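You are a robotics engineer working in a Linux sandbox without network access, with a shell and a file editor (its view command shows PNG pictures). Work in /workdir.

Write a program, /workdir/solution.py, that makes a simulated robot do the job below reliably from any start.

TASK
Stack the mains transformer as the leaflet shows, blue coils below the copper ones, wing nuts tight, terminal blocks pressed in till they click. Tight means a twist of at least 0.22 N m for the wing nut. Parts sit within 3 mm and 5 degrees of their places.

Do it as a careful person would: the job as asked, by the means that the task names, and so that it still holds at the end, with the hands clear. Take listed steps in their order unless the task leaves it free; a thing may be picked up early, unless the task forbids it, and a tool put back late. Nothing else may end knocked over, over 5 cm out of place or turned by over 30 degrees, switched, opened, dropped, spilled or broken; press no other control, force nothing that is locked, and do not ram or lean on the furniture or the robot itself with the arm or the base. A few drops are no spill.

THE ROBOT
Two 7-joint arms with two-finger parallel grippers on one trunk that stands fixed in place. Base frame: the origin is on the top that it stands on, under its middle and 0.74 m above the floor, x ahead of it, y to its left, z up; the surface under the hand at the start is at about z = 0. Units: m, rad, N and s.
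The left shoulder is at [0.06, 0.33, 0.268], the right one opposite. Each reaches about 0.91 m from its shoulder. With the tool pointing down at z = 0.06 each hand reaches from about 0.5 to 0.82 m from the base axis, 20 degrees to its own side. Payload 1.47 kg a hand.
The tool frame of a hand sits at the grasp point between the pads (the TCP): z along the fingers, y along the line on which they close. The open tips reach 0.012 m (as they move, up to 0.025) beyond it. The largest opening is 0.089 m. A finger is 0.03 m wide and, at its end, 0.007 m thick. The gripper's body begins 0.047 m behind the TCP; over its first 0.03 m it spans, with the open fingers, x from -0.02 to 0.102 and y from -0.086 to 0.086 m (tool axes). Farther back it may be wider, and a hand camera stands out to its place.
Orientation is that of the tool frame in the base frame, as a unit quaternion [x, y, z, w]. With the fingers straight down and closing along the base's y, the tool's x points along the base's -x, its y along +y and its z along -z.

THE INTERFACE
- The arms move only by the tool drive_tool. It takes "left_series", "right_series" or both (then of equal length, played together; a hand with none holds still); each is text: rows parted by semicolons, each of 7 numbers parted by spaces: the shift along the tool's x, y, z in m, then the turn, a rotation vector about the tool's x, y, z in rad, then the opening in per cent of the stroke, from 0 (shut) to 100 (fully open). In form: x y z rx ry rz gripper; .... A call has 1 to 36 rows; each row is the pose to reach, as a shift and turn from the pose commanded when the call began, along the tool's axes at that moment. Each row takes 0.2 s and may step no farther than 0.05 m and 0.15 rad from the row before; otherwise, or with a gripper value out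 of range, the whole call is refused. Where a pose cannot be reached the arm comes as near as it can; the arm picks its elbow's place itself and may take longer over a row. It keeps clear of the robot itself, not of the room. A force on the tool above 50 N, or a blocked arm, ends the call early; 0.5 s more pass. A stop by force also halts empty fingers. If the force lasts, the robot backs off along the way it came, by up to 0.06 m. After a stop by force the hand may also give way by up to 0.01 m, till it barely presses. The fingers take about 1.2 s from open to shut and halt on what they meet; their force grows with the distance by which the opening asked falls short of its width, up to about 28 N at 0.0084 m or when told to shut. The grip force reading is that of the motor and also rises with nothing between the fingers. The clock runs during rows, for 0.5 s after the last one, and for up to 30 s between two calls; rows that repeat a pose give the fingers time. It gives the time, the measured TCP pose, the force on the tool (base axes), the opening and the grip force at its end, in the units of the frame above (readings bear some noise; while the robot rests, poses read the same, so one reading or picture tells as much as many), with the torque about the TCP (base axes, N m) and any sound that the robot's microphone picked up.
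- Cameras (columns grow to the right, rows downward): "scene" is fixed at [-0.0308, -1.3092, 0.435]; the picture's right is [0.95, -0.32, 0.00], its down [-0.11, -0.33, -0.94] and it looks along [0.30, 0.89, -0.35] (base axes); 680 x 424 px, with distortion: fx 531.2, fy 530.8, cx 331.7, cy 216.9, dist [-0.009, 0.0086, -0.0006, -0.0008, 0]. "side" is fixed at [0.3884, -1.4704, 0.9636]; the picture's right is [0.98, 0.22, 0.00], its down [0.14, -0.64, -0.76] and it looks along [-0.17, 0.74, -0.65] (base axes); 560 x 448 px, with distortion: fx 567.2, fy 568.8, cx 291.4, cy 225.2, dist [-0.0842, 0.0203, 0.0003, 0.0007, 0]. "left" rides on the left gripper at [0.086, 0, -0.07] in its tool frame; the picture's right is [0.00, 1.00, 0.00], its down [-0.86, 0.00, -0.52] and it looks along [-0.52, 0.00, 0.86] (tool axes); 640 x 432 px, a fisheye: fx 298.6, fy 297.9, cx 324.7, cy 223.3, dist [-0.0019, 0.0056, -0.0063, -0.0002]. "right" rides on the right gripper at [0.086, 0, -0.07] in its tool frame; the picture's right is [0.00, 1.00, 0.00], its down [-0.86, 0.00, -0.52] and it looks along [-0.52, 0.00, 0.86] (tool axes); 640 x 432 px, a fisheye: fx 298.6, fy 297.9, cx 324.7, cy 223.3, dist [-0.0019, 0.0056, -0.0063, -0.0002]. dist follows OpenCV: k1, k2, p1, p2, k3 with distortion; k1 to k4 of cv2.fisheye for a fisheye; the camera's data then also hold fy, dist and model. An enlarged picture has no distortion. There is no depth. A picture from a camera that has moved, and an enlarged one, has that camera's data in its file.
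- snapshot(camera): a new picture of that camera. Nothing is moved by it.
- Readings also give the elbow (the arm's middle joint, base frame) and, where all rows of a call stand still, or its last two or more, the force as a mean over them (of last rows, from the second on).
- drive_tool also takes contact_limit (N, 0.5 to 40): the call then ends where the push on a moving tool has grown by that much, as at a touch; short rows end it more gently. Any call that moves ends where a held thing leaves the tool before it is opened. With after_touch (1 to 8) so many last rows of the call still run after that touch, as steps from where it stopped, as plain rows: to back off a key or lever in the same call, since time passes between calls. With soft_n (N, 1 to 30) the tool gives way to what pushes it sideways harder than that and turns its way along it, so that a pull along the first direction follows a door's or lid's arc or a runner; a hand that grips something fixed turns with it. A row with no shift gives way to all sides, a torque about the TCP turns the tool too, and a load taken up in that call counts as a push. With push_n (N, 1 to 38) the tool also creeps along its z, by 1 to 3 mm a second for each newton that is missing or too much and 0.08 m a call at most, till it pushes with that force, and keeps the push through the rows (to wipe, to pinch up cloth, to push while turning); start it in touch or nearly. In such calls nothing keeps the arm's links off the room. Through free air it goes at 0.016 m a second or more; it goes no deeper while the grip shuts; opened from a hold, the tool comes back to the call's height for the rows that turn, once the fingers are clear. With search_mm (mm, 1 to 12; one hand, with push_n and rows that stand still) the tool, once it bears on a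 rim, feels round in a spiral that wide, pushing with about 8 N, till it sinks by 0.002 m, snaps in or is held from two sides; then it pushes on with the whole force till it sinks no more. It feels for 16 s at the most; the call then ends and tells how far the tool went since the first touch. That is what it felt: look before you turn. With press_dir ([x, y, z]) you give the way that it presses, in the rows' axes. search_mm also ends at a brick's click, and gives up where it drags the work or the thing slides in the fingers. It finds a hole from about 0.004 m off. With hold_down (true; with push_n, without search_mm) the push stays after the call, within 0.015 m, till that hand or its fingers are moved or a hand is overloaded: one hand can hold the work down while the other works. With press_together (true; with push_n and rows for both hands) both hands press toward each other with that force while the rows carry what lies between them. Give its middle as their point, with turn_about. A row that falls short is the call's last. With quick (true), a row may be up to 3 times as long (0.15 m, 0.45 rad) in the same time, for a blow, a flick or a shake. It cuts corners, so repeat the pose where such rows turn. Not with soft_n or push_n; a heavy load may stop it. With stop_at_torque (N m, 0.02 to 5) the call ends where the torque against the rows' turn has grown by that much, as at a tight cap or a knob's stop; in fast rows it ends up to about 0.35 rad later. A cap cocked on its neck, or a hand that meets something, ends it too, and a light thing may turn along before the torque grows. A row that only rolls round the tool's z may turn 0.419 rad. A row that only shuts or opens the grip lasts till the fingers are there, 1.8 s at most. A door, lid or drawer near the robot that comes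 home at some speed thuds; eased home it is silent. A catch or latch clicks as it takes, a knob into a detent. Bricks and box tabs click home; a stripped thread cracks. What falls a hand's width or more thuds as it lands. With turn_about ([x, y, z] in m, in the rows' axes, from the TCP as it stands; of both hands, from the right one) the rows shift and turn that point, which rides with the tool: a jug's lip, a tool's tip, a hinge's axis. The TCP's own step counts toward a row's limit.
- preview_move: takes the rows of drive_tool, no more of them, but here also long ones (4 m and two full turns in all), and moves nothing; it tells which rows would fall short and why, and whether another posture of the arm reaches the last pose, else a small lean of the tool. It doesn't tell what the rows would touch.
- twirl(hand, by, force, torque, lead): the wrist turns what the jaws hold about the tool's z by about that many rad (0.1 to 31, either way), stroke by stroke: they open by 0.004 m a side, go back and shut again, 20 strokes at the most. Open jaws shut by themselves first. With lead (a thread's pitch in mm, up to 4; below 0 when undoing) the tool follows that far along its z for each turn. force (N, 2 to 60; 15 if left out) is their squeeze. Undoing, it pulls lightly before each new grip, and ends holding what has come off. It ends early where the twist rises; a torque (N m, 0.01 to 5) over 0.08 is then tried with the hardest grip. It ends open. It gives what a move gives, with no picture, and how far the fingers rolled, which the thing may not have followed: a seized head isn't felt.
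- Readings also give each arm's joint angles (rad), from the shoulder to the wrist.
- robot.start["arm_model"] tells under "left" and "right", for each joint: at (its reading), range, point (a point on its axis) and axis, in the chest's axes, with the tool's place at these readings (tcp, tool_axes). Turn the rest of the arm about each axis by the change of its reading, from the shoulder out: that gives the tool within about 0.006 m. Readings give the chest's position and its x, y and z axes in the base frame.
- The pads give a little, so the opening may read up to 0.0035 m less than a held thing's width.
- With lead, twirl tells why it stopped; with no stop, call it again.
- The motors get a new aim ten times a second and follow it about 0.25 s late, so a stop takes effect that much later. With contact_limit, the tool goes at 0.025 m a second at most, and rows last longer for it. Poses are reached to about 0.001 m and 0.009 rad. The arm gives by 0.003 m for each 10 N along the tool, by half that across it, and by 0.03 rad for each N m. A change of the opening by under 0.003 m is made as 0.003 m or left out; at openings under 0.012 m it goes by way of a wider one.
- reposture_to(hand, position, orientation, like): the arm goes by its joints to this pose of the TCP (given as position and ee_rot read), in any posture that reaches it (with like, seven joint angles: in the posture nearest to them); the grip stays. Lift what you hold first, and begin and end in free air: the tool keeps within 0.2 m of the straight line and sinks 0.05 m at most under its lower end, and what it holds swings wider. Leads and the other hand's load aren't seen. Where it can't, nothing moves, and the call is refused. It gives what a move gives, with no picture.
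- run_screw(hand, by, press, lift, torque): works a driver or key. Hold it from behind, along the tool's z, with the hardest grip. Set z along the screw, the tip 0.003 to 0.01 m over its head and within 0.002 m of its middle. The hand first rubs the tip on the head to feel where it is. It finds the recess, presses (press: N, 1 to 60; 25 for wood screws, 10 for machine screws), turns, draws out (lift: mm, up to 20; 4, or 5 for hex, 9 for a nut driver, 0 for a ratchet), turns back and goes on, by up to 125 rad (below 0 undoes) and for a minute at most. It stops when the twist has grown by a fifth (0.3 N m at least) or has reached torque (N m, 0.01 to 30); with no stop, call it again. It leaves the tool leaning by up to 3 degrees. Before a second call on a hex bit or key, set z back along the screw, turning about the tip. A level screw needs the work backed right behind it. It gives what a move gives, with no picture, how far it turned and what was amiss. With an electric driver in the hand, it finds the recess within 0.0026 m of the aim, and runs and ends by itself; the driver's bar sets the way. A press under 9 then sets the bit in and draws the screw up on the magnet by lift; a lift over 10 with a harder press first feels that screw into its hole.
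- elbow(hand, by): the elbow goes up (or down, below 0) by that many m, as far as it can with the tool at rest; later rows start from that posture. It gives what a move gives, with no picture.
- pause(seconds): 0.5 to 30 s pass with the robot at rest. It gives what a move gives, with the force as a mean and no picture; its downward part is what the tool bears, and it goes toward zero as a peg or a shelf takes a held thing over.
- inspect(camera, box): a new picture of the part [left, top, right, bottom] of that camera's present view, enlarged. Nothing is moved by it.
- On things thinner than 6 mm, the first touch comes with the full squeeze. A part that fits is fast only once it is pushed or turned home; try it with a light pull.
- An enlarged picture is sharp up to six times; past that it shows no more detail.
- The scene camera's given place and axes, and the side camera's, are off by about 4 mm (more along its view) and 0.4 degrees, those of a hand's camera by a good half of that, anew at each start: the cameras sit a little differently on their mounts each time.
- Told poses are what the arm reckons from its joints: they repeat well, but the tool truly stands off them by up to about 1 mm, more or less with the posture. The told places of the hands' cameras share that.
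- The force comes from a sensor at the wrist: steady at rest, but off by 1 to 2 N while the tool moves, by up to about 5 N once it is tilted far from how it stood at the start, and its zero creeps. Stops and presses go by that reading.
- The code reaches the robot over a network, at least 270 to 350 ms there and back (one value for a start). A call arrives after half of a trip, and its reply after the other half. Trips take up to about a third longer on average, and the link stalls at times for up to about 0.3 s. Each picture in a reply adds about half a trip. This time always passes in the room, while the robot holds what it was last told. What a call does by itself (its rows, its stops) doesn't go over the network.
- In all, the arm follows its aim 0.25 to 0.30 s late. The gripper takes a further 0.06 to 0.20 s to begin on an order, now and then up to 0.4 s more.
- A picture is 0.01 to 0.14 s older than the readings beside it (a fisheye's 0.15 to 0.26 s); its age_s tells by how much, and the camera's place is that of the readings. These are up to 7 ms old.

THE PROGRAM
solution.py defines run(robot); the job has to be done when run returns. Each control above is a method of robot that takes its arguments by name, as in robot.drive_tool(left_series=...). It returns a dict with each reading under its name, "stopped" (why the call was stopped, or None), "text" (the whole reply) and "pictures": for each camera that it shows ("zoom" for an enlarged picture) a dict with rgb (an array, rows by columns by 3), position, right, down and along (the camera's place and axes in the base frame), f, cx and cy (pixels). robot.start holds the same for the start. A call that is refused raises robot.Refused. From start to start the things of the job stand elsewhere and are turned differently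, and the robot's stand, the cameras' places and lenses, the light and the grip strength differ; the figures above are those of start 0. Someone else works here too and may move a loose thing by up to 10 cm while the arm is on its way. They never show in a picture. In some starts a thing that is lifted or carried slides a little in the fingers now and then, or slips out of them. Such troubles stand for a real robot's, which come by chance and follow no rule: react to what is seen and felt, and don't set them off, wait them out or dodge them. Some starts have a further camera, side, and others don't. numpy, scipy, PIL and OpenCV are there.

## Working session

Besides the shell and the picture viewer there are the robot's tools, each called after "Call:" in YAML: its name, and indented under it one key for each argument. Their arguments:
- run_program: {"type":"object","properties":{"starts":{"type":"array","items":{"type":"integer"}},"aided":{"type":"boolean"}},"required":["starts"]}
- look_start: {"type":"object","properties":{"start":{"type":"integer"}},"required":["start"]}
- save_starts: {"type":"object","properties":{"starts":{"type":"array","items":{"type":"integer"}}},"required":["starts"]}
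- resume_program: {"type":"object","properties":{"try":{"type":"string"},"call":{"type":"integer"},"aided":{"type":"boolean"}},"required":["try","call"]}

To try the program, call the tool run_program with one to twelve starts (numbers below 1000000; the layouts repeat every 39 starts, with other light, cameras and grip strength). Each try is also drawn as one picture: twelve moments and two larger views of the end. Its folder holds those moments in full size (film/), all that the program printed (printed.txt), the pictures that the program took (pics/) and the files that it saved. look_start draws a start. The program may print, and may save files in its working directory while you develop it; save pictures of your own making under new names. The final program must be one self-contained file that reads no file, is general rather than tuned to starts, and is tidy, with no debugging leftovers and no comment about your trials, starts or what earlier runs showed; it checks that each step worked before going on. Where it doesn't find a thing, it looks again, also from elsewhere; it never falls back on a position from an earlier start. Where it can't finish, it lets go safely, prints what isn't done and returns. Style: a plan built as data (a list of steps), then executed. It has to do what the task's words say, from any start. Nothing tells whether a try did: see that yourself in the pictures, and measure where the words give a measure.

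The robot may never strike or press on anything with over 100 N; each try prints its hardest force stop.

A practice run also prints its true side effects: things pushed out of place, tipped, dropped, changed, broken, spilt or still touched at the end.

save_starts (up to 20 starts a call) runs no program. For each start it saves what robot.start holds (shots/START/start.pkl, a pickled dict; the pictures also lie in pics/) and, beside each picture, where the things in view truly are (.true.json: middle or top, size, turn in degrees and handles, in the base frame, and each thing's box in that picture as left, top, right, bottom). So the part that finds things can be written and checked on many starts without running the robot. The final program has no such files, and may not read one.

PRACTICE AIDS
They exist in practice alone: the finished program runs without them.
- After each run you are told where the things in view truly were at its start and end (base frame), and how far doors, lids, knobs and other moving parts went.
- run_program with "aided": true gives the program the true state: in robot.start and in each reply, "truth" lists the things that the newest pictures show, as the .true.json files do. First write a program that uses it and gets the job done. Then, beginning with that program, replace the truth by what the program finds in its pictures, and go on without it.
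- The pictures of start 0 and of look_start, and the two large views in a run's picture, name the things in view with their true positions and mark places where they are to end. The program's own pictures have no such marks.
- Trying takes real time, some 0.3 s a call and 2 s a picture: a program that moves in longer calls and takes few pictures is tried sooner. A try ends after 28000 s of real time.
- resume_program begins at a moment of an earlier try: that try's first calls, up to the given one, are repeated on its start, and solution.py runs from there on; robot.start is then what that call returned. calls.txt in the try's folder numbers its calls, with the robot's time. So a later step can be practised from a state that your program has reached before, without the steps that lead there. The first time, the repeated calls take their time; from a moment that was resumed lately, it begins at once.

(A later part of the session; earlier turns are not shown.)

```bash
cd /workdir && cat src/d_arm.py src/e_bench.py
```

```text
# ---------------------------------------------------------------- arms and hands

STROKE = 0.0887
ROW_SHIFT, ROW_TURN, ROWS_A_CALL = 0.045, 0.135, 36
JOINT_MARGIN, WRIST = 0.08, 0.25     # the wrist lies about that far behind the TCP
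FAR = 30 * MM


def polar(poses, base):
    """Radius and bearing from an arm's base, height, bearing less heading, and lean."""
    x, y = poses[..., 0, 3] - base[0], poses[..., 1, 3] - base[1]
    bearing = np.arctan2(y, x)
    twist = wrapped(bearing - heading_of(poses))
    return np.stack([np.hypot(x, y), bearing, poses[..., 2, 3], twist, lean_of(poses)], -1)


def heading_of(poses):
    return np.arctan2(poses[..., 0, 1], -poses[..., 1, 1])


def lean_of(poses):
    return np.arctan2(poses[..., 2, 0], -poses[..., 2, 2])


def from_polar(place, base):
    radius, bearing, height, twist, lean = place
    position = (base[0] + radius * math.cos(bearing), base[1] + radius * math.sin(bearing), height)
    return tool_pose(position, bearing - twist, lean)


class Arm:
    """The joints of one arm, to judge beforehand which poses it reaches in comfort."""

    def __init__(self, model, chest):
        axes, points = np.array(model["axis"]) @ chest[:3, :3].T, to_world(chest, np.array(model["point"]))
        self.at, self.base, self.hand_side = np.array(model["at"]), points[0], round(axes[0, 2])
        self.low, self.high = (np.array(model["range"]) + (JOINT_MARGIN, -JOINT_MARGIN)).T
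        self.tool = chest @ make_pose(np.transpose(model["tool_axes"]), model["tcp"])
        self.axes, self.points = np.c_[axes, np.zeros(7)], np.c_[points, np.ones(7)]
        self.screws = np.zeros((7, 4, 4))
        self.screws[:, :3, :3] = np.cross(np.eye(3), axes[:, None])
        self.screws[:, :3, 3] = np.cross(points, axes)

    def forward(self, joints):
        """Tool poses, and each joint's axis and a point on it."""
        frames, axes, points = np.tile(np.eye(4), (len(joints), 1, 1)), [], []
        for k, screw in enumerate(self.screws):
            axes.append(frames[:, :3] @ self.axes[k])
            points.append(frames[:, :3] @ self.points[k])
            angle = (joints[:, k] - self.at[k])[:, None, None]
            frames = frames @ (np.eye(4) + np.sin(angle) * screw + (1 - np.cos(angle)) * (screw @ screw))
        return frames @ self.tool, np.stack(axes, 1), np.stack(points, 1)

    def solve(self, poses):
        """Joint angles for the poses, and a cost that grows near the limits (inf: out of reach)."""
        place = polar(poses @ shift(z=-WRIST), self.base)
        joints = np.tile([0.0, 0.2, 0.0, 2.0, 0.0, 1.0, 0.0], (len(poses), 1))
        joints[:, 0], joints[:, 6] = self.hand_side * place[:, 1], self.hand_side * place[:, 3]
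        freedom = np.array([1, 1, 0.25, 1, 1, 1, 1])
        for _ in range(24):
            tools, axes, points = self.forward(joints)
            turns = Rotation.from_matrix(poses[:, :3, :3] @ tools[:, :3, :3].swapaxes(1, 2)).as_rotvec()
            miss = np.c_[poses[:, :3, 3] - tools[:, :3, 3], 0.3 * turns]
            rates = np.dstack([np.cross(axes, tools[:, None, :3, 3] - points), 0.3 * axes]) * freedom[:, None]
            step = (rates @ np.linalg.solve(rates.swapaxes(1, 2) @ rates + 2e-4 * np.eye(6), miss[..., None]))[..., 0]
            step /= np.maximum(1, abs(step).max(1, keepdims=True) / 0.35)
            joints = np.clip(joints + step * freedom, self.low, self.high)
        room = np.minimum(joints - self.low, self.high - joints).min(1)
        stretch = np.linalg.norm(points[:, 5] - self.base, axis=1)
        cost = (0.6 * np.clip(1 - room / 0.3, 0, 1) + np.clip((stretch - 0.6) / 0.04, 0, 2)
                + 0.3 * abs(joints[:, 2]) + 0.2 * joints[:, 4] ** 2 + 0.03 * joints[:, 6] ** 2)
        return joints, np.where((np.linalg.norm(miss, axis=1) < 1.5 * MM) & (stretch < 0.643), cost, np.inf)

    def link_balls(self, joints):
        """Balls (x, y, z, radius) round the wrist and forearm."""
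        points = self.forward(joints)[2]
        shares = np.array([0.0, 0.25, 0.5])[:, None]
        middles = points[:, None, 5] * (1 - shares) + points[:, None, 3] * shares
        return np.dstack([middles, np.full(middles.shape[:2], (0.085, 0.07, 0.075))])


def tip_balls(opening):
    """Balls (x, y, z, radius) that fill the finger tips, in the tool frame."""
    y, tip = opening / 2 / MM, tip_reach(opening) / MM
    half = [(x, y + out, tip - 1.2, 1.2) for x in (-14.3, -7, 0, 7, 14.3) for out in (1.2, 5.8)]
    half += [(x, y + 3.5, tip - back, 3.5) for x in (-12, -4, 4, 12) for back in (6, 13)]
    return np.vstack([half, np.multiply(half, (1, -1, 1, 1))]) * MM


def hand_balls(opening):
    """Balls that fill fingers, body and camera."""
    y, tip = opening / 2 / MM, tip_reach(opening) / MM
    half = [(x, y + 3.5, tip - back, 3.5) for x in (-12, 12) for back in (22, 31, 40)]
    half += [(x, y + 7, tip - back, 7) for x in (-4, 4) for back in (21, 32, 43)]
    half += [(x, y + out, tip - back, 13) for x in (-3, 3) for out, back in ((12, 53), (24, 65), (36, 79))]
    half += [(x, y, -53, 6) for x in (-15.5, -5, 5, 15.5) for y in (4, 12, 21, 31)]
    half += [(0, 11, -68, 20), (0, 32, -68, 20), (0, 26, -95, 28), (0, 15, -140, 40),
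             (-42, 10, -105, 16), (-42, 10, -122, 16)]
    middle = [(93, 0, -83, 25), (50, 0, -122, 12), (64, 0, -112, 12), (78, 0, -103, 12),
              (0, 0, -190, 54), (0, 0, -255, 78)]
    return np.vstack([tip_balls(opening), np.vstack([half, np.multiply(half, (1, -1, 1, 1)), middle]) * MM])


def load_balls(shape):
    """Balls that fill a carried part, in its own frame."""
    half = (abs(shape.solids[:, :3]) + shape.solids[:, 3:6]).max(0)
    radius = max(half.min(), 7 * MM)
    ticks = [np.linspace(-1, 1, math.ceil(h / radius)) * max(h - radius, 0) for h in half]
    return np.array([(*middle, 1.3 * radius) for middle in itertools.product(*ticks)])


def moved_balls(poses, balls):
    middles = balls[..., :3] @ poses[..., :3, :3].swapaxes(-1, -2) + poses[..., None, :3, 3]
    return np.concatenate([middles, np.broadcast_to(balls[..., 3:], (*middles.shape[:-1], 1))], -1)


def clearance(balls, things, above=-np.inf, below=np.inf):
    """The least distance, up to FAR, of each set of balls from the solids whose tops lie in a range."""
    gaps = np.full(balls.shape[:-1], FAR)
    for thing in things:
        solids = thing.shape.solids
        tops = to_world(thing.pose, solids[:, :3])[:, 2] + solids[:, 3:6] @ abs(thing.pose[2, :3])
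        solids = solids[(tops > above) & (tops <= below)]
        if len(solids):
            local = to_local(thing.pose, balls[..., :3])
            reach = balls[..., 3:] + FAR
            near = ((local > (solids[:, :3] - solids[:, 3:6]).min(0) - reach)
                    & (local < (solids[:, :3] + solids[:, 3:6]).max(0) + reach)).all(-1)
            gaps[near] = np.minimum(gaps[near], distance_to(solids, local[near]) - balls[near][:, 3])
    return gaps.min(-1)


def between(start, end, shift_step=ROW_SHIFT, turn_step=ROW_TURN):
    """Evenly spaced poses after start up to end."""
    twist = to_twist(inverse(start) @ end)
    count = max(1, math.ceil(np.linalg.norm(twist[:3]) / shift_step - 1e-6),
                math.ceil(np.linalg.norm(twist[3:]) / turn_step - 1e-6))
    return [start @ from_twist(twist * k / count) for k in range(1, count + 1)]


class Hand:
    """One arm with its gripper and camera.

    Rows count from the commanded pose, which the robot does not tell and reaches with some
    scatter. It is kept as aim: the sum of the rows, drawn toward the readings.
    """

    def __init__(self, robot, name):
        self.robot, self.name = robot, name
        start = robot.start
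        self.arm = Arm(start["arm_model"][name], make_pose(np.transpose(start["chest axes"]), start["chest position"]))
        self.mount_error, self.calibrated = np.eye(4), False
        self.load, self.held_width, self.heard = None, 0.0, ""
        self.gripped = self.in_hand = np.eye(4)     # the load in the tool frame: as gripped, as last seen
        self.read(start)
        self.asked = self.opening
        self.lens = Picture(start["pictures"][name], self)

    def read(self, reply, aim=None, trust=0.35):
        self.pose = make_pose(Rotation.from_quat(reply[self.name + "_ee_rot"]).as_matrix(),
                              reply[self.name + "_position"])
        self.aim = self.pose if aim is None else aim @ from_twist(trust * to_twist(inverse(aim) @ self.pose))
        self.opening = reply[self.name + "_opening"]
        self.joints = np.array(reply[self.name + "_joint angles"])
        self.force = np.array(reply[self.name + "_ft_force"])
        self.torque = np.array(reply[self.name + "_wrist_torque"])
        self.heard += str(reply.get("heard", ""))
        if self.load:
            self.load.pose = self.pose @ self.in_hand

    @property
    def clicked(self):
        """Whether a push fit has been heard to go home, and not to come out again."""
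        return max(self.heard.rfind("snap"), self.heard.rfind("click")) > self.heard.rfind("pop")

    def series(self, poses):
        share = float(np.clip(100 * self.asked / STROKE, 0, 100))
        rows = np.array([to_twist(inverse(self.aim) @ pose) for pose in poses])
        for before, row in zip(rows, rows[1:]):
            if np.linalg.norm(row[3:] - before[3:]) > math.pi:
                row[3:] -= 2 * math.pi * unit(row[3:])
        return {self.name + "_series": ";".join(" ".join(f"{v:.5f}" for v in (*row, share)) for row in rows)}

    def drive(self, rows, trust=0.35, **options):
        """Plays the poses as rows, and tells why the robot stopped early, if it did."""
        reply = self.robot.drive_tool(**self.series(rows), **options)
        short = any("out of reach" in key for key in reply)
        self.read(reply, None if short or reply["stopped"] or "push_n" in options else rows[-1], trust)
        if self.load and (self.opening < self.held_width - 5 * MM or "left the tool" in str(reply["stopped"])):
            raise Lost(f"the {self.load.kind} slipped from the fingers")
        if short:
            raise OutOfReach(f"the {self.name} arm fell short")
        return reply["stopped"]

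    def follow(self, poses):
        """Moves through free air along the poses."""
        rows = [row for a, b in zip([self.aim, *poses], poses) for row in between(a, b)]
        while rows:
            rows = between(self.aim, rows[0])[:-1] + rows + rows[-1:] * (len(rows) < ROWS_A_CALL)
            way = [self.aim, *rows[:ROWS_A_CALL]]
            if self.drive(way[1:], 0.35 if len(rows) < 5 else 0.8):
                reached = np.argmin([np.linalg.norm(row - self.pose) for row in way])
                self.drive(between(self.aim, way[max(reached - 2, 0)]))
                raise Blocked(f"the {self.name} arm met something on its way")
            rows = rows[ROWS_A_CALL:]

    def lower(self, pose, limit, step, way=UP):
        """Comes straight down to the pose until the push grows by limit; tells how far short of it that was."""
        height = (self.aim - pose)[:3, 3] @ way
        top = raised(pose, height, way)
        rows = between(self.aim, top, 1 * MM, 0.02) + between(top, pose, max(step, height / 24))
        stopped = self.drive(rows[-ROWS_A_CALL:], 0.1, contact_limit=limit)
        short = (self.pose - pose)[:3, 3] @ way
        if stopped and gap_between(self.pose, raised(pose, short, way)) < 1.5 * MM:
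            self.aim = raised(pose, short, way)
        return short

    def sink(self, pose, limit, step):
        """Lowers again after each touch, for as long as that gains ground."""
        before, short = np.inf, self.lower(pose, limit, step)
        while 1.5 * MM < short < before - 0.6 * MM:
            before, short = short, self.lower(pose, limit, step)
        return short

    def rise(self, height):
        self.follow([raised(self.aim, height)])

    def roll(self, axis, angle, step, descent=0.0, **options):
        """Turns clockwise about the upright through the point axis, sinking by descent."""
        shares = np.linspace(0, 1, 1 + min(math.ceil(abs(angle) / step), ROWS_A_CALL))[1:]
        return self.drive([shift(*axis[:2], -descent * share) @ turn(Z, -angle * share) @ shift(*-axis[:2]) @ self.aim
                           for share in shares], **options)

    def arc_to(self, end, bulge):
        """Poses that swing the wrist round the arm's base. For a wide turn the tool hangs straight
        on the way, since turning it while it leans can wind the wrist up against its stops."""
        ends = np.array([tool_pose(pose[:3, 3], heading_of(pose), lean_of(pose)) for pose in (self.pose, end)])
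        first, last = polar(ends @ shift(z=-WRIST), self.arm.base)
        first[2], last[2] = ends[:, 2, 3]
        if abs(first[3]) > 2 and first[3] * self.arm.hand_side * self.joints[6] < 0:
            first[3] -= math.copysign(2 * math.pi, first[3])
        corners = np.array([first[3:], (first[3], 0), (last[3], 0), last[3:]])
        corners = corners if abs(last - first)[3] > 0.7 else corners[[0, -1]]
        turned = np.cumsum(np.r_[0, abs(np.diff(corners, axis=0)).max(1) + 1e-6])
        change = abs(last - first)
        shares = np.linspace(0, 1, 2 + int(max(change[0] / 0.03, change[1] * max(first[0], last[0]) / 0.03,
                                               turned[-1] / 0.12)))
        places = first + shares[:, None] * (last - first)
        places[:, 0] += bulge * np.sin(math.pi * shares) ** 0.5
        places[:, 3:] = np.transpose([np.interp(shares * turned[-1], turned, column) for column in corners.T])
        poses = np.array([from_polar(place, self.arm.base) for place in places]) @ shift(z=WRIST)
        poses[:, 2, 3] = places[:, 2]
        return poses

    def would_reach(self, poses):
        poses = poses[::-1][::1 + len(poses) // ROWS_A_CALL][::-1]
        return "fall short" not in self.robot.preview_move(**self.series(poses))["text"]

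    def set_fingers(self, opening):
        self.asked = min(opening, STROKE)
        self.drive([self.aim] * 2, 0.0)

    def snapshot(self):
        return Picture(self.robot.snapshot(camera=self.name)["pictures"][self.name], self)

    def zoom(self, point, size):
        """An enlarged picture that spans size at the point."""
        point = to_world(self.lens.tool @ inverse(self.pose), point)
        height, width = self.lens.image.shape[:2]
        half = int(np.clip(size / 2 / self.lens.pixel_size(point), 45, 170))
        column, row = np.clip(self.lens.project(point), half, (width - half, height - half)).astype(int).tolist()
        box_asked = [column - half, row - half, column + half, row + half]
        return Picture(self.robot.inspect(camera=self.name, box=box_asked)["pictures"]["zoom"], self)

    def balls(self):
        """Balls round the hand and what it carries, in the tool frame."""
        own = hand_balls(max(self.opening, self.asked))
        return np.vstack([own, moved_balls(self.in_hand, load_balls(self.load.shape))]) if self.load else own


# ---------------------------------------------------------------- what lies on the bench

# For each kind: how many there are, and the height (mm) of what it is laid out on.
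KIT = {"board": (1, 0), "bar": (1, 12), "spacer": (4, 17), "blue coil": (2, 0), "copper coil": (2, 0),
       "sleeve": (2, 10), "washer": (2, 18), "yoke": (1, 0), "terminal": (2, 0), "nut": (2, 0)}
LANDMARKS = ("bar", "spacer", "blue coil")
BENCH_HALF_WIDTH = 0.56
FOUND_SUPPORT, FOUND_COLOUR = 0.4, 0.45


def overlap(one, other):
    return np.concatenate([np.maximum(one[:2], other[:2]), np.minimum(one[2:], other[2:])])


def square_about(pose, half):
    return np.concatenate([pose[:2, 3] - half, pose[:2, 3] + half])


def distinct(things):
    """The things by falling score, less those that lie within a better one."""
    kept = []
    for thing in sorted(things, key=lambda thing: -thing.score):
        if all(gap_between(thing.pose, other.pose) > min(thing.shape.radius, 20 * MM) for other in kept):
            kept.append(thing)
    return kept


class Bench:
    """The things that have been found, and where."""

    def __init__(self):
        self.things = [Thing("robot", np.eye(4))]
        self.fitted = {}        # the parts that are in place, with their seats
        self.room = Thing("room", np.eye(4))
        self.area = np.array([-0.05, -1.05, 0.7, 0.7])

    def of_kind(self, kind):
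        return [thing for thing in self.things if thing.kind == kind]

    def loose(self, kind):
        return [thing for thing in self.of_kind(kind) if thing not in self.fitted]

    def besides(self, *left_out):
        return [thing for thing in self.things if thing not in left_out]

    def obstacles(self, hand, *left_out):
        return self.besides(*left_out) + [self.room, Thing("parked arm", shift(hand.arm.base[0], -hand.arm.base[1]))]

    def floor_under(self, point):
        """The height of the highest low top of a holder under the point."""
        column = np.array([(point[0], point[1], z) for z in np.arange(40, -1, -1) * MM])
        gaps = np.min([distance_to(thing.shape.solids, to_local(thing.pose, column))
                       for thing in self.things if not thing.shape.grips], 0)
        return float(column[gaps < 0.5 * MM, 2].max(initial=0.0))

    def judged(self, kind, pose, picture):
        pose = refine(SHAPES[kind], pose, [picture], self.things, reach=3 * MM)
        return Thing(kind, pose, support(SHAPES[kind], pose, [picture], self.things))

    def candidates(self, kind, lying, floor, picture, area):
        """Things of the kind that the picture bears out, lying on the floor or on a holder above it."""
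        shape, eye = SHAPES[kind], picture.camera[:3, 3]
        for pose in detect(kind, lying, floor, picture, area, self.things, 8):
            rise = self.floor_under(pose[:3, 3]) if shape.grips and not floor else 0
            pose = shift(*(eye - pose[:3, 3]) * rise / (eye[2] - pose[2, 3])) @ pose
            if face_colour(shape, lying, pose, [picture], self.things) > FOUND_COLOUR / 2:
                thing = self.judged(kind, pose, picture)
                if thing.score > FOUND_SUPPORT and face_colour(shape, lying, thing.pose, [picture],
                                                               self.things) > FOUND_COLOUR:
                    yield thing

    def find(self, kind, count, pictures, area, ways):
        """The likeliest things of the kind; ways are pairs of a rest and a floor."""
        found = []
        for picture in pictures if count else []:
            seen = overlap(overlap(area, picture.footprint()), picture.camera[1, 3] + np.array([-9, -0.22, 9, 0.22]))
            if min(seen[2:] - seen[:2]) > 0.02:
                found += [thing for way in ways for thing in self.candidates(kind, *way, picture, seen)]
        found = distinct(found)[:count + 4]
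        for thing in found:
            views = [self.judged(kind, thing.pose, picture).score for picture in pictures
                     if picture.shows(thing, self.things)]
            thing.score = float(np.mean([thing.score, *views]))
        return [thing for thing in distinct(found)[:count] if thing.score > FOUND_SUPPORT]

    def weighed(self, kind, pose, pictures, play):
        """The thing, fitted to the pictures; it scores less where it would be hidden or inside other things."""
        shape = SHAPES[kind]
        pose = refine(shape, pose, pictures, self.things, play, reach=4 * MM)
        points = to_world(pose, shape.edges[:, :3])
        inside = np.min([points[:, Z], *(distance_to(t.shape.solids, to_local(t.pose, points)) for t in self.things)], 0)
        shown, in_all = (sum(len(picture.visible_edges(shape, pose, others)) for picture in pictures)
                         for others in (self.things, []))
        return Thing(kind, pose, support(shape, pose, pictures, self.things) * min(2.5 * shown / (in_all + 1), 1)
                     - 2 * np.mean(inside < -2.5 * MM))

    def locate(self, kind, guess, pictures):
        """The best fit of a thing that may lie any way at all, near the guess."""
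        shape = SHAPES[kind]
        poses = [guess, *itertools.islice(search(kind, pictures, guess[:3, 3], [24 * MM] * 3, self.things), 4)]
        thing = max((self.weighed(kind, pose, pictures, LOOSE) for pose in poses), key=lambda each: each.score)
        thing = max([thing, *(self.weighed(kind, thing.pose @ other, pictures, LOOSE) for other in shape.similar)],
                    key=lambda each: each.score)
        floor = floor_of(shape, thing.pose)
        flat = self.weighed(kind, levelled(shape, thing.pose, floor * (floor > 2 * MM)), pictures, ON_TOP)
        return flat if flat.score > thing.score - 0.04 else thing

    def find_core(self, pictures):
        self.things += self.find("core", 1, pictures, self.area, [(SHAPES["core"].rests[0], 0.0)])
        if not self.of_kind("core"):
            return False
        middle = self.of_kind("core")[0].pose[1, 3]
        self.room.pose = shift(y=middle)
        self.area[1::2] = middle - BENCH_HALF_WIDTH, middle + BENCH_HALF_WIDTH
        shape = SHAPES["leaflet"]
        near = [picture for picture in pictures if abs(picture.camera[1, 3] - middle) < 0.45]
        pose = sweep(shape, shift(0.54, middle) @ shape.rests[0].pose, near, [], (0.06, 0.25, 0, 0, 0, 0.14), 6 * MM)
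        self.things.append(Thing("leaflet", refine(shape, pose, near, [], ON_TOP, reach=8 * MM)))
        return True

    def find_kit(self, kinds, pictures):
        """Looks for what is missing of the kinds, as they are laid out; tells whether all are there now."""
        for kind in kinds:
            shape, (count, floor) = SHAPES[kind], KIT[kind]
            for thing in self.find(kind, count - len(self.of_kind(kind)), pictures, self.area,
                                   [(shape.rests[0], floor * MM)]):
                self.things.append(thing)
                if shape.holder:
                    self.things.append(Thing(shape.holder, raised(thing.pose, -thing.pose[2, 3])))
            for board in self.of_kind("board"):
                if sum(to_local(board.pose, washer.pose[:3, 3])[1] for washer in self.of_kind("washer")) > 0:
                    board.pose = board.pose @ turn(Z, math.pi)
        return all(len(self.of_kind(kind)) == KIT[kind][0] for kind in kinds)

    def free_spots(self, thing, near):
        """Bare places on the bench for the thing, spread out, the best first."""
        xs, ys = np.arange(0.14, 0.52, 0.02), np.arange(self.area[1] + 0.1, self.area[3] - 0.1, 0.02)
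        points = np.array(list(itertools.product(xs, ys, [5 * MM])))
        room = np.min([distance_to(t.shape.solids, to_local(t.pose, points)) for t in self.besides(thing)], 0)
        room -= thing.shape.radius
        cost = np.linalg.norm(points[:, :2] - near, axis=1) + 5 * np.clip(0.06 - room, 0, None)
        cost[room < 15 * MM] = np.inf
        while np.isfinite(cost.min()):
            best = points[cost.argmin()]
            cost[np.linalg.norm(points - best, axis=1) < 0.09] = np.inf
            yield shift(best[0], best[1])
```

```bash
cd /workdir && cat src/f_planner.py src/h_plan.py
```

```text
# ---------------------------------------------------------------- choosing grips and routes

LEANS = (math.radians(-32), math.radians(62))
FINGER_ROOM, LET_GO_ROOM = 6 * MM, 3 * MM       # between a pad and the part, going in and coming out
PAD_HALF_WIDTH, TIP_CLEAR = 15.5 * MM, 0.7 * MM
LOOK_HEIGHT, CARRY_HEIGHT = 70 * MM, 70 * MM
EXTRA_LEG, GOOD_ROUTE = 1.5, 2.0


@dataclass(eq=False)
class Grip:
    tool: np.ndarray        # in the part's frame
    width: float
    cost: float


@dataclass(eq=False)
class Seat:
    """Where a part is to go. It is lowered the last rise over or into the holder."""
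    pose: np.ndarray        # in the frame of the holder, or of the base if there is none
    holder: Thing = None
    rise: float = 0.0
    leans: tuple = LEANS

    @property
    def place(self):
        return self.holder.pose @ self.pose if self.holder else self.pose

    def holds(self, thing):
        """Whether the thing sits in the seat, or is so nearly on a leg or stud that it cannot be elsewhere."""
        miss = (thing.pose - self.place)[:3, 3]
        askew = min(angle_between(thing.pose, self.place @ same) for same in thing.shape.alike)
        return np.linalg.norm(miss) < 2 * MM and askew < (0.15 if self.rise else 0.05)


@dataclass(eq=False)
class Leg:
    """One carry of a part, from where it lies to a seat."""
    thing: Thing
    hand: Hand
    grip: Grip
    seat: Seat
    last: bool
    views: list = ()        # pictures of the seat's holder

    @property
    def start(self):
        return self.thing.pose @ self.grip.tool

    @property
    def end(self):
        return self.seat.place @ self.grip.tool


def best_cover(patch, floors):
    """Where the middle of the pads' tip goes (tool x, z) to cover the patch best, clear of the floors."""
    tips = np.dstack(np.meshgrid(np.arange(-16, 16.1, 1), np.arange(-8, 16.1, 0.25))).reshape(-1, 2) * MM
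    tips += patch.mean(0)
    for down, depth in floors:
        tips = tips[tips @ down + PAD_HALF_WIDTH * abs(down[0]) <= depth + 1e-6]
    if not len(tips):
        return None, 0.0
    offset = patch - tips[:, None]
    inside = np.minimum(PAD_HALF_WIDTH - abs(offset[..., 0]), -offset[..., 1])
    cover = np.clip(inside / (3.5 * MM), 0, 1).mean(1)
    best = np.argmax(cover - 2 * abs(tips[:, 0] - patch[:, 0].mean()) - tips[:, 1])
    return tips[best], float(cover[best])


@functools.cache
def grips_of(kind):
    """All ways to hold a part with the closing axis level and the tips clear of what it lies on."""
    shape, grips = SHAPES[kind], {}
    sides = undersides(shape)
    for (axis, width, patch), sign, angle in itertools.product(shape.grips, (1, -1), np.arange(24) * math.pi / 12):
        ahead = np.eye(3)[Z if abs(axis[Z]) < 0.5 else Y]
        frame = make_pose(np.stack([np.cross(sign * axis, ahead), sign * axis, ahead], 1), (0, 0, 0)) @ turn(Y, angle)
        floors = [(-(side @ frame)[2, ::2], side[2, 3]) for side in sides
                  if abs((side @ frame)[2, 1]) < 0.01 and LEANS[0] < lean_of(side @ frame) < LEANS[1]]
        for dips in itertools.product({-TIP_CLEAR, shape.dip or -TIP_CLEAR}, repeat=len(floors)) if floors else []:
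            tip, cover = best_cover(to_local(frame, patch)[:, ::2],
                                    [(down, depth + dip) for (down, depth), dip in zip(floors, dips)])
            if cover > 0.12:
                tool = frame @ shift(tip[0], 0, tip[1] - tip_reach(width))
                balls = moved_balls(tool, hand_balls(width + 2 * FINGER_ROOM))
                if clearance(balls, [Thing(kind, np.eye(4))]) > 2 * MM:
                    grips[np.round(tool, 5).tobytes()] = Grip(tool, width, 2.5 * (1 - cover))
    return list(grips.values())


class Planner:
    """Finds the hand, the grip and the stops by which a part gets to its seat."""

    def __init__(self, bench, hands):
        self.bench, self.hands = bench, hands
        self.failed = []        # hands and the tool poses at which they had no luck

    def tool_costs(self, hand, tools, width, thing, pose, rise, placing):
        """What speaks against working at the tool poses, coming down from above (inf: impossible)."""
        joints, costs = hand.arm.solve(tools)
        for other, tool in self.failed:
            if other is hand:
                costs += 2 * (np.linalg.norm((tools - tool)[:, :3] * (0.1, 0.1, 0.1, 1), axis=(1, 2)) < 0.045)
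        good = np.flatnonzero(np.isfinite(costs))
        if len(good):
            tools, top = tools[good], rise + (LOOK_HEIGHT / 2 if placing else LOOK_HEIGHT)
            obstacles, floor = self.bench.obstacles(hand, thing), floor_of(thing.shape, pose) + 1.5 * MM
            room, way = LET_GO_ROOM if placing else FINGER_ROOM, np.c_[way_up(tools), np.zeros(len(tools))][:, None]
            balls = moved_balls(tools, np.vstack([tip_balls(width), hand_balls(width + 2 * room)]))
            balls = np.hstack([balls, hand.arm.link_balls(joints[good])]) + thing.shape.dip * placing * way
            under = clearance(balls, obstacles, below=floor)
            beside = np.min([clearance(balls + height * way, obstacles, above=floor)
                             for height in np.linspace(0, top, 2 + int(top / 0.025))], 0)
            squeeze = np.maximum(-0.6 * MM - under, 1.5 * MM - beside)
            costs[good] += (0.5 * hand.arm.solve(raised(tools, top, way[:, 0, :3]))[1] + 1.8 * abs(lean_of(tools))
                            + 2 * abs(tools[:, 2, Y]) + np.clip(1 - beside / (12 * MM), 0, 1)
                            + (squeeze > 0) * (6 + squeeze / MM))
            costs[good[squeeze > (0 if placing else 2 * MM)]] = np.inf
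        return costs

    def costs(self, thing, poses, placing, rise=0.0, allowed=LEANS):
        """Costs by pose, hand and grip of taking the thing from, or putting it in, each of the poses."""
        grips = grips_of(thing.kind)
        widths = np.array([grip.width for grip in grips])
        tools = np.array(poses)[:, None] @ np.array([grip.tool for grip in grips])
        leans = lean_of(tools)
        usable = ((abs(tools[..., 2, Y]) < 0.12 + slant_of(thing.shape, poses[0]))
                  & (leans > allowed[0] - 0.03) & (leans < allowed[1] + 0.03))
        costs = np.full((len(self.hands), *usable.shape), np.inf)
        for width in set(widths[usable.any(0)]):
            chosen = usable & (widths == width)
            _, first, back = np.unique(np.round(tools[chosen] + 1e-7, 4), axis=0, return_index=True, return_inverse=True)
            for k, hand in enumerate(self.hands):
                costs[k, chosen] = self.tool_costs(hand, tools[chosen][first], width, thing, poses[0], rise,
                                                   placing)[back.ravel()]
        return costs.swapaxes(0, 1) + [grip.cost / 2 for grip in grips]

    def stops(self, thing, seat):
        """Groups of seats in which the thing could wait for another grip, the likeliest first."""
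        groups = []
        for board in self.bench.of_kind("board") if thing.kind == "terminal" else []:
            for side in (1, -1):
                slot = shift(0, side * 35 * MM, BOARD_TOP + 8 * MM)
                if clearance(np.r_[(board.pose @ slot)[:3, 3], 0.02][None], self.bench.besides(board, thing)) > 0:
                    groups.append([Seat(slot @ turn(Z, angle), board, 7 * MM) for angle in (0, math.pi)])
        halfway = (thing.pose[:2, 3] + 2 * seat.place[:2, 3]) / 3
        for spot in itertools.islice(self.bench.free_spots(thing, halfway), 12):
            groups.append([Seat(spot @ turn(Z, k * math.pi / 6) @ side) for side in undersides(thing.shape, True)
                           for k in range(12)])
        return sorted(groups, key=lambda group: sum(gap_between(group[0].place, tool) < 0.04 for _, tool in self.failed))

    def leg(self, thing, costs, seat, last):
        hand, grip = np.unravel_index(costs.argmin(), costs.shape)
        return Leg(thing, self.hands[hand], grips_of(thing.kind)[grip], seat, last)

    def first_leg(self, thing, seat):
        """The first leg of the cheapest route, of up to three legs, from where the thing is to the seat."""
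        start = self.costs(thing, [thing.pose], False)[0]
        seats = [replace(seat, pose=seat.pose @ same)
                 for same in (symmetries(12) if thing.shape.spins else thing.shape.alike)]
        ends = self.costs(thing, [each.place for each in seats], True, seat.rise, seat.leans)
        direct = (start + ends).min((1, 2))
        best, leg = direct.min(), self.leg(thing, start + ends[direct.argmin()], seats[direct.argmin()], True)
        firsts, lasts = [], []
        for count, group in enumerate(self.stops(thing, seat)):
            if best < GOOD_ROUTE + 1.5 * count or np.isinf(start).all() or np.isinf(ends).all():
                break
            poses = [stop.place for stop in group]
            settled = [max(similar_poses(thing.shape, pose), key=lambda each: round(abs(each[2, X]), 2))
                       for pose in poses]
            for stop, put, take in zip(group, self.costs(thing, poses, True, group[0].rise),
                                       self.costs(thing, settled, False)):
                firsts.append(((start + put).min() + EXTRA_LEG, stop, start + put, take))
                lasts.append(((take + ends.min(0)).min(), stop, put))
            firsts, lasts = ([entry for entry in entries if np.isfinite(entry[0])] for entries in (firsts, lasts))
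            for there, stop, costs, take in sorted(firsts, key=lambda entry: entry[0])[:60]:
                onward = min([(take + ends.min(0)).min()]
                             + [(take + put).min() + EXTRA_LEG + rest_cost
                                for rest_cost, _, put in sorted(lasts, key=lambda entry: entry[0])[:30]])
                if there + onward < best:
                    best, leg = there + onward, self.leg(thing, costs, stop, False)
        if np.isinf(best):
            raise GiveUp(f"no hand can bring the {thing.kind} to its place")
        return leg

    def hand_for(self, place):
        """The hand that is most at ease pointing straight down on the place."""
        def cost(hand):
            radius, bearing = polar(place, hand.arm.base)[:2]
            tools = np.array([raised(tool_pose(place[:3, 3], bearing), height) for height in (0.02, 0.07)])
            return min(hand.arm.solve(tools)[1].sum(), 9 + radius) - 0.5 * hand.calibrated
        return min(self.hands, key=cost)

    def way_out(self, leg):
        """A leg that sets the hand's load down with the grip that it has."""
        thing = leg.thing
        for group in self.stops(thing, leg.seat):
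            costs = self.costs(thing, [stop.place for stop in group], True, group[0].rise)
            costs = costs[:, self.hands.index(leg.hand), grips_of(thing.kind).index(leg.grip)]
            if np.isfinite(costs.min()):
                return replace(leg, seat=group[costs.argmin()], last=False)
        raise GiveUp(f"there is no room to set the {thing.kind} down")

    def path(self, hand, end, onward=()):
        """A swing of the wrist round the arm's base, high enough above all things, to the end pose."""
        balls, obstacles = hand.balls(), self.bench.obstacles(hand, hand.load)
        paths = []
        for bulge in (0.0, -0.08, 0.08, -0.16, 0.16, -0.28):
            poses = hand.arc_to(end, bulge)
            count, shares = len(poses), np.linspace(0, 1, len(poses))
            spread = moved_balls(poses, balls)
            lowest = (spread[..., 2] - spread[..., 3]).min(1)
            lifts = np.maximum(CARRY_HEIGHT - lowest, 0) if count > 3 else np.zeros(count)
            margins = np.clip(np.minimum(shares, 1 - shares) * count * 6 * MM, 1 * MM, 18 * MM)
            for _ in range(16):
                spread = moved_balls(np.array([raised(*pair) for pair in zip(poses, lifts)]), balls)
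                blocked = clearance(spread, obstacles) < margins
                lifts += 0.02 * blocked
                if not blocked.any():
                    break
            heights = np.pad(poses[:, 2, 3] + lifts, 1, mode="edge")
            poses[:, 2, 3] = np.max([heights[:-2], heights[1:-1], heights[2:]], 0)
            joints, costs = hand.arm.solve(poses[1:])
            if not blocked.any() and clearance(hand.arm.link_balls(joints), obstacles[:-1]).min() > 0:
                paths.append((min(costs.max(), 9) + 10 * lifts.max() + 2 * abs(bulge), [*poses, end]))
                if paths[-1][0] < 1.2:
                    break
        for _, poses in sorted(paths, key=lambda entry: entry[0]):
            if hand.would_reach([*poses, *onward]):
                return poses
        return None


# ---------------------------------------------------------------- the leaflet's steps

@dataclass
class Fit:
    """Bring a part to its seat."""
    kind: str
    x: float            # the part's middle along its holder (mm)
    z: float            # and its height (mm)
    rise: float         # how far it is lowered over its leg or stud (mm)
    finish: callable = Worker.put
    holder: str = "core"
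    leans: tuple = LEANS

    def __call__(self, worker):
        holder = worker.bench.of_kind(self.holder)[0]
        worker.fit(self.kind, Seat(shift(self.x * MM, 0, self.z * MM), holder, self.rise * MM, self.leans), self.finish)


def pair(kind, x, bottom, height, over):
    return [(kind, Fit(kind, side * x, bottom + height / 2, over - bottom)) for side in (1, -1)]


PLAN = [
    ("finding the parts", Worker.find_everything),
    *pair("spacer", LEG, PLATE_TOP, 6, LEG_TOP),
    *pair("blue coil", LEG, PLATE_TOP + 6, 28, LEG_TOP),
    *pair("spacer", LEG, PLATE_TOP + 34, 6, LEG_TOP),
    *pair("copper coil", LEG, PLATE_TOP + 40, 28, LEG_TOP),
    ("yoke", Fit("yoke", 0, LEG_TOP + 12, 0)),
    *pair("sleeve", STUD, COLLAR_TOP, 94, STUD_TOP),
    ("bar", Fit("bar", 0, BAR_TOP - 4, STUD_TOP - BAR_TOP + 8)),
    *pair("washer", STUD, BAR_TOP, 3, STUD_TOP),
    *(("nut", Fit("nut", side * STUD, STUD_TOP + 6.3, 4.2, Worker.screw, leans=(LEANS[0], QUARTER)))
      for side in (1, -1)),
    ("tightening the nuts", Worker.retighten),
    *(("terminal", Fit("terminal", side * SOCKET, 4 + 8, 7, Worker.plug, "bar", (0, 0))) for side in (1, -1)),
]


def run(robot):
    worker, done = Worker(robot), 0
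    try:
        for _, step in PLAN:
            step(worker)
            done += 1
    except (Trouble, robot.Refused) as trouble:
        print(f"Stopped: {trouble}. Not done: {', '.join(name for name, _ in PLAN[done:])}.")
    worker.withdraw()
```

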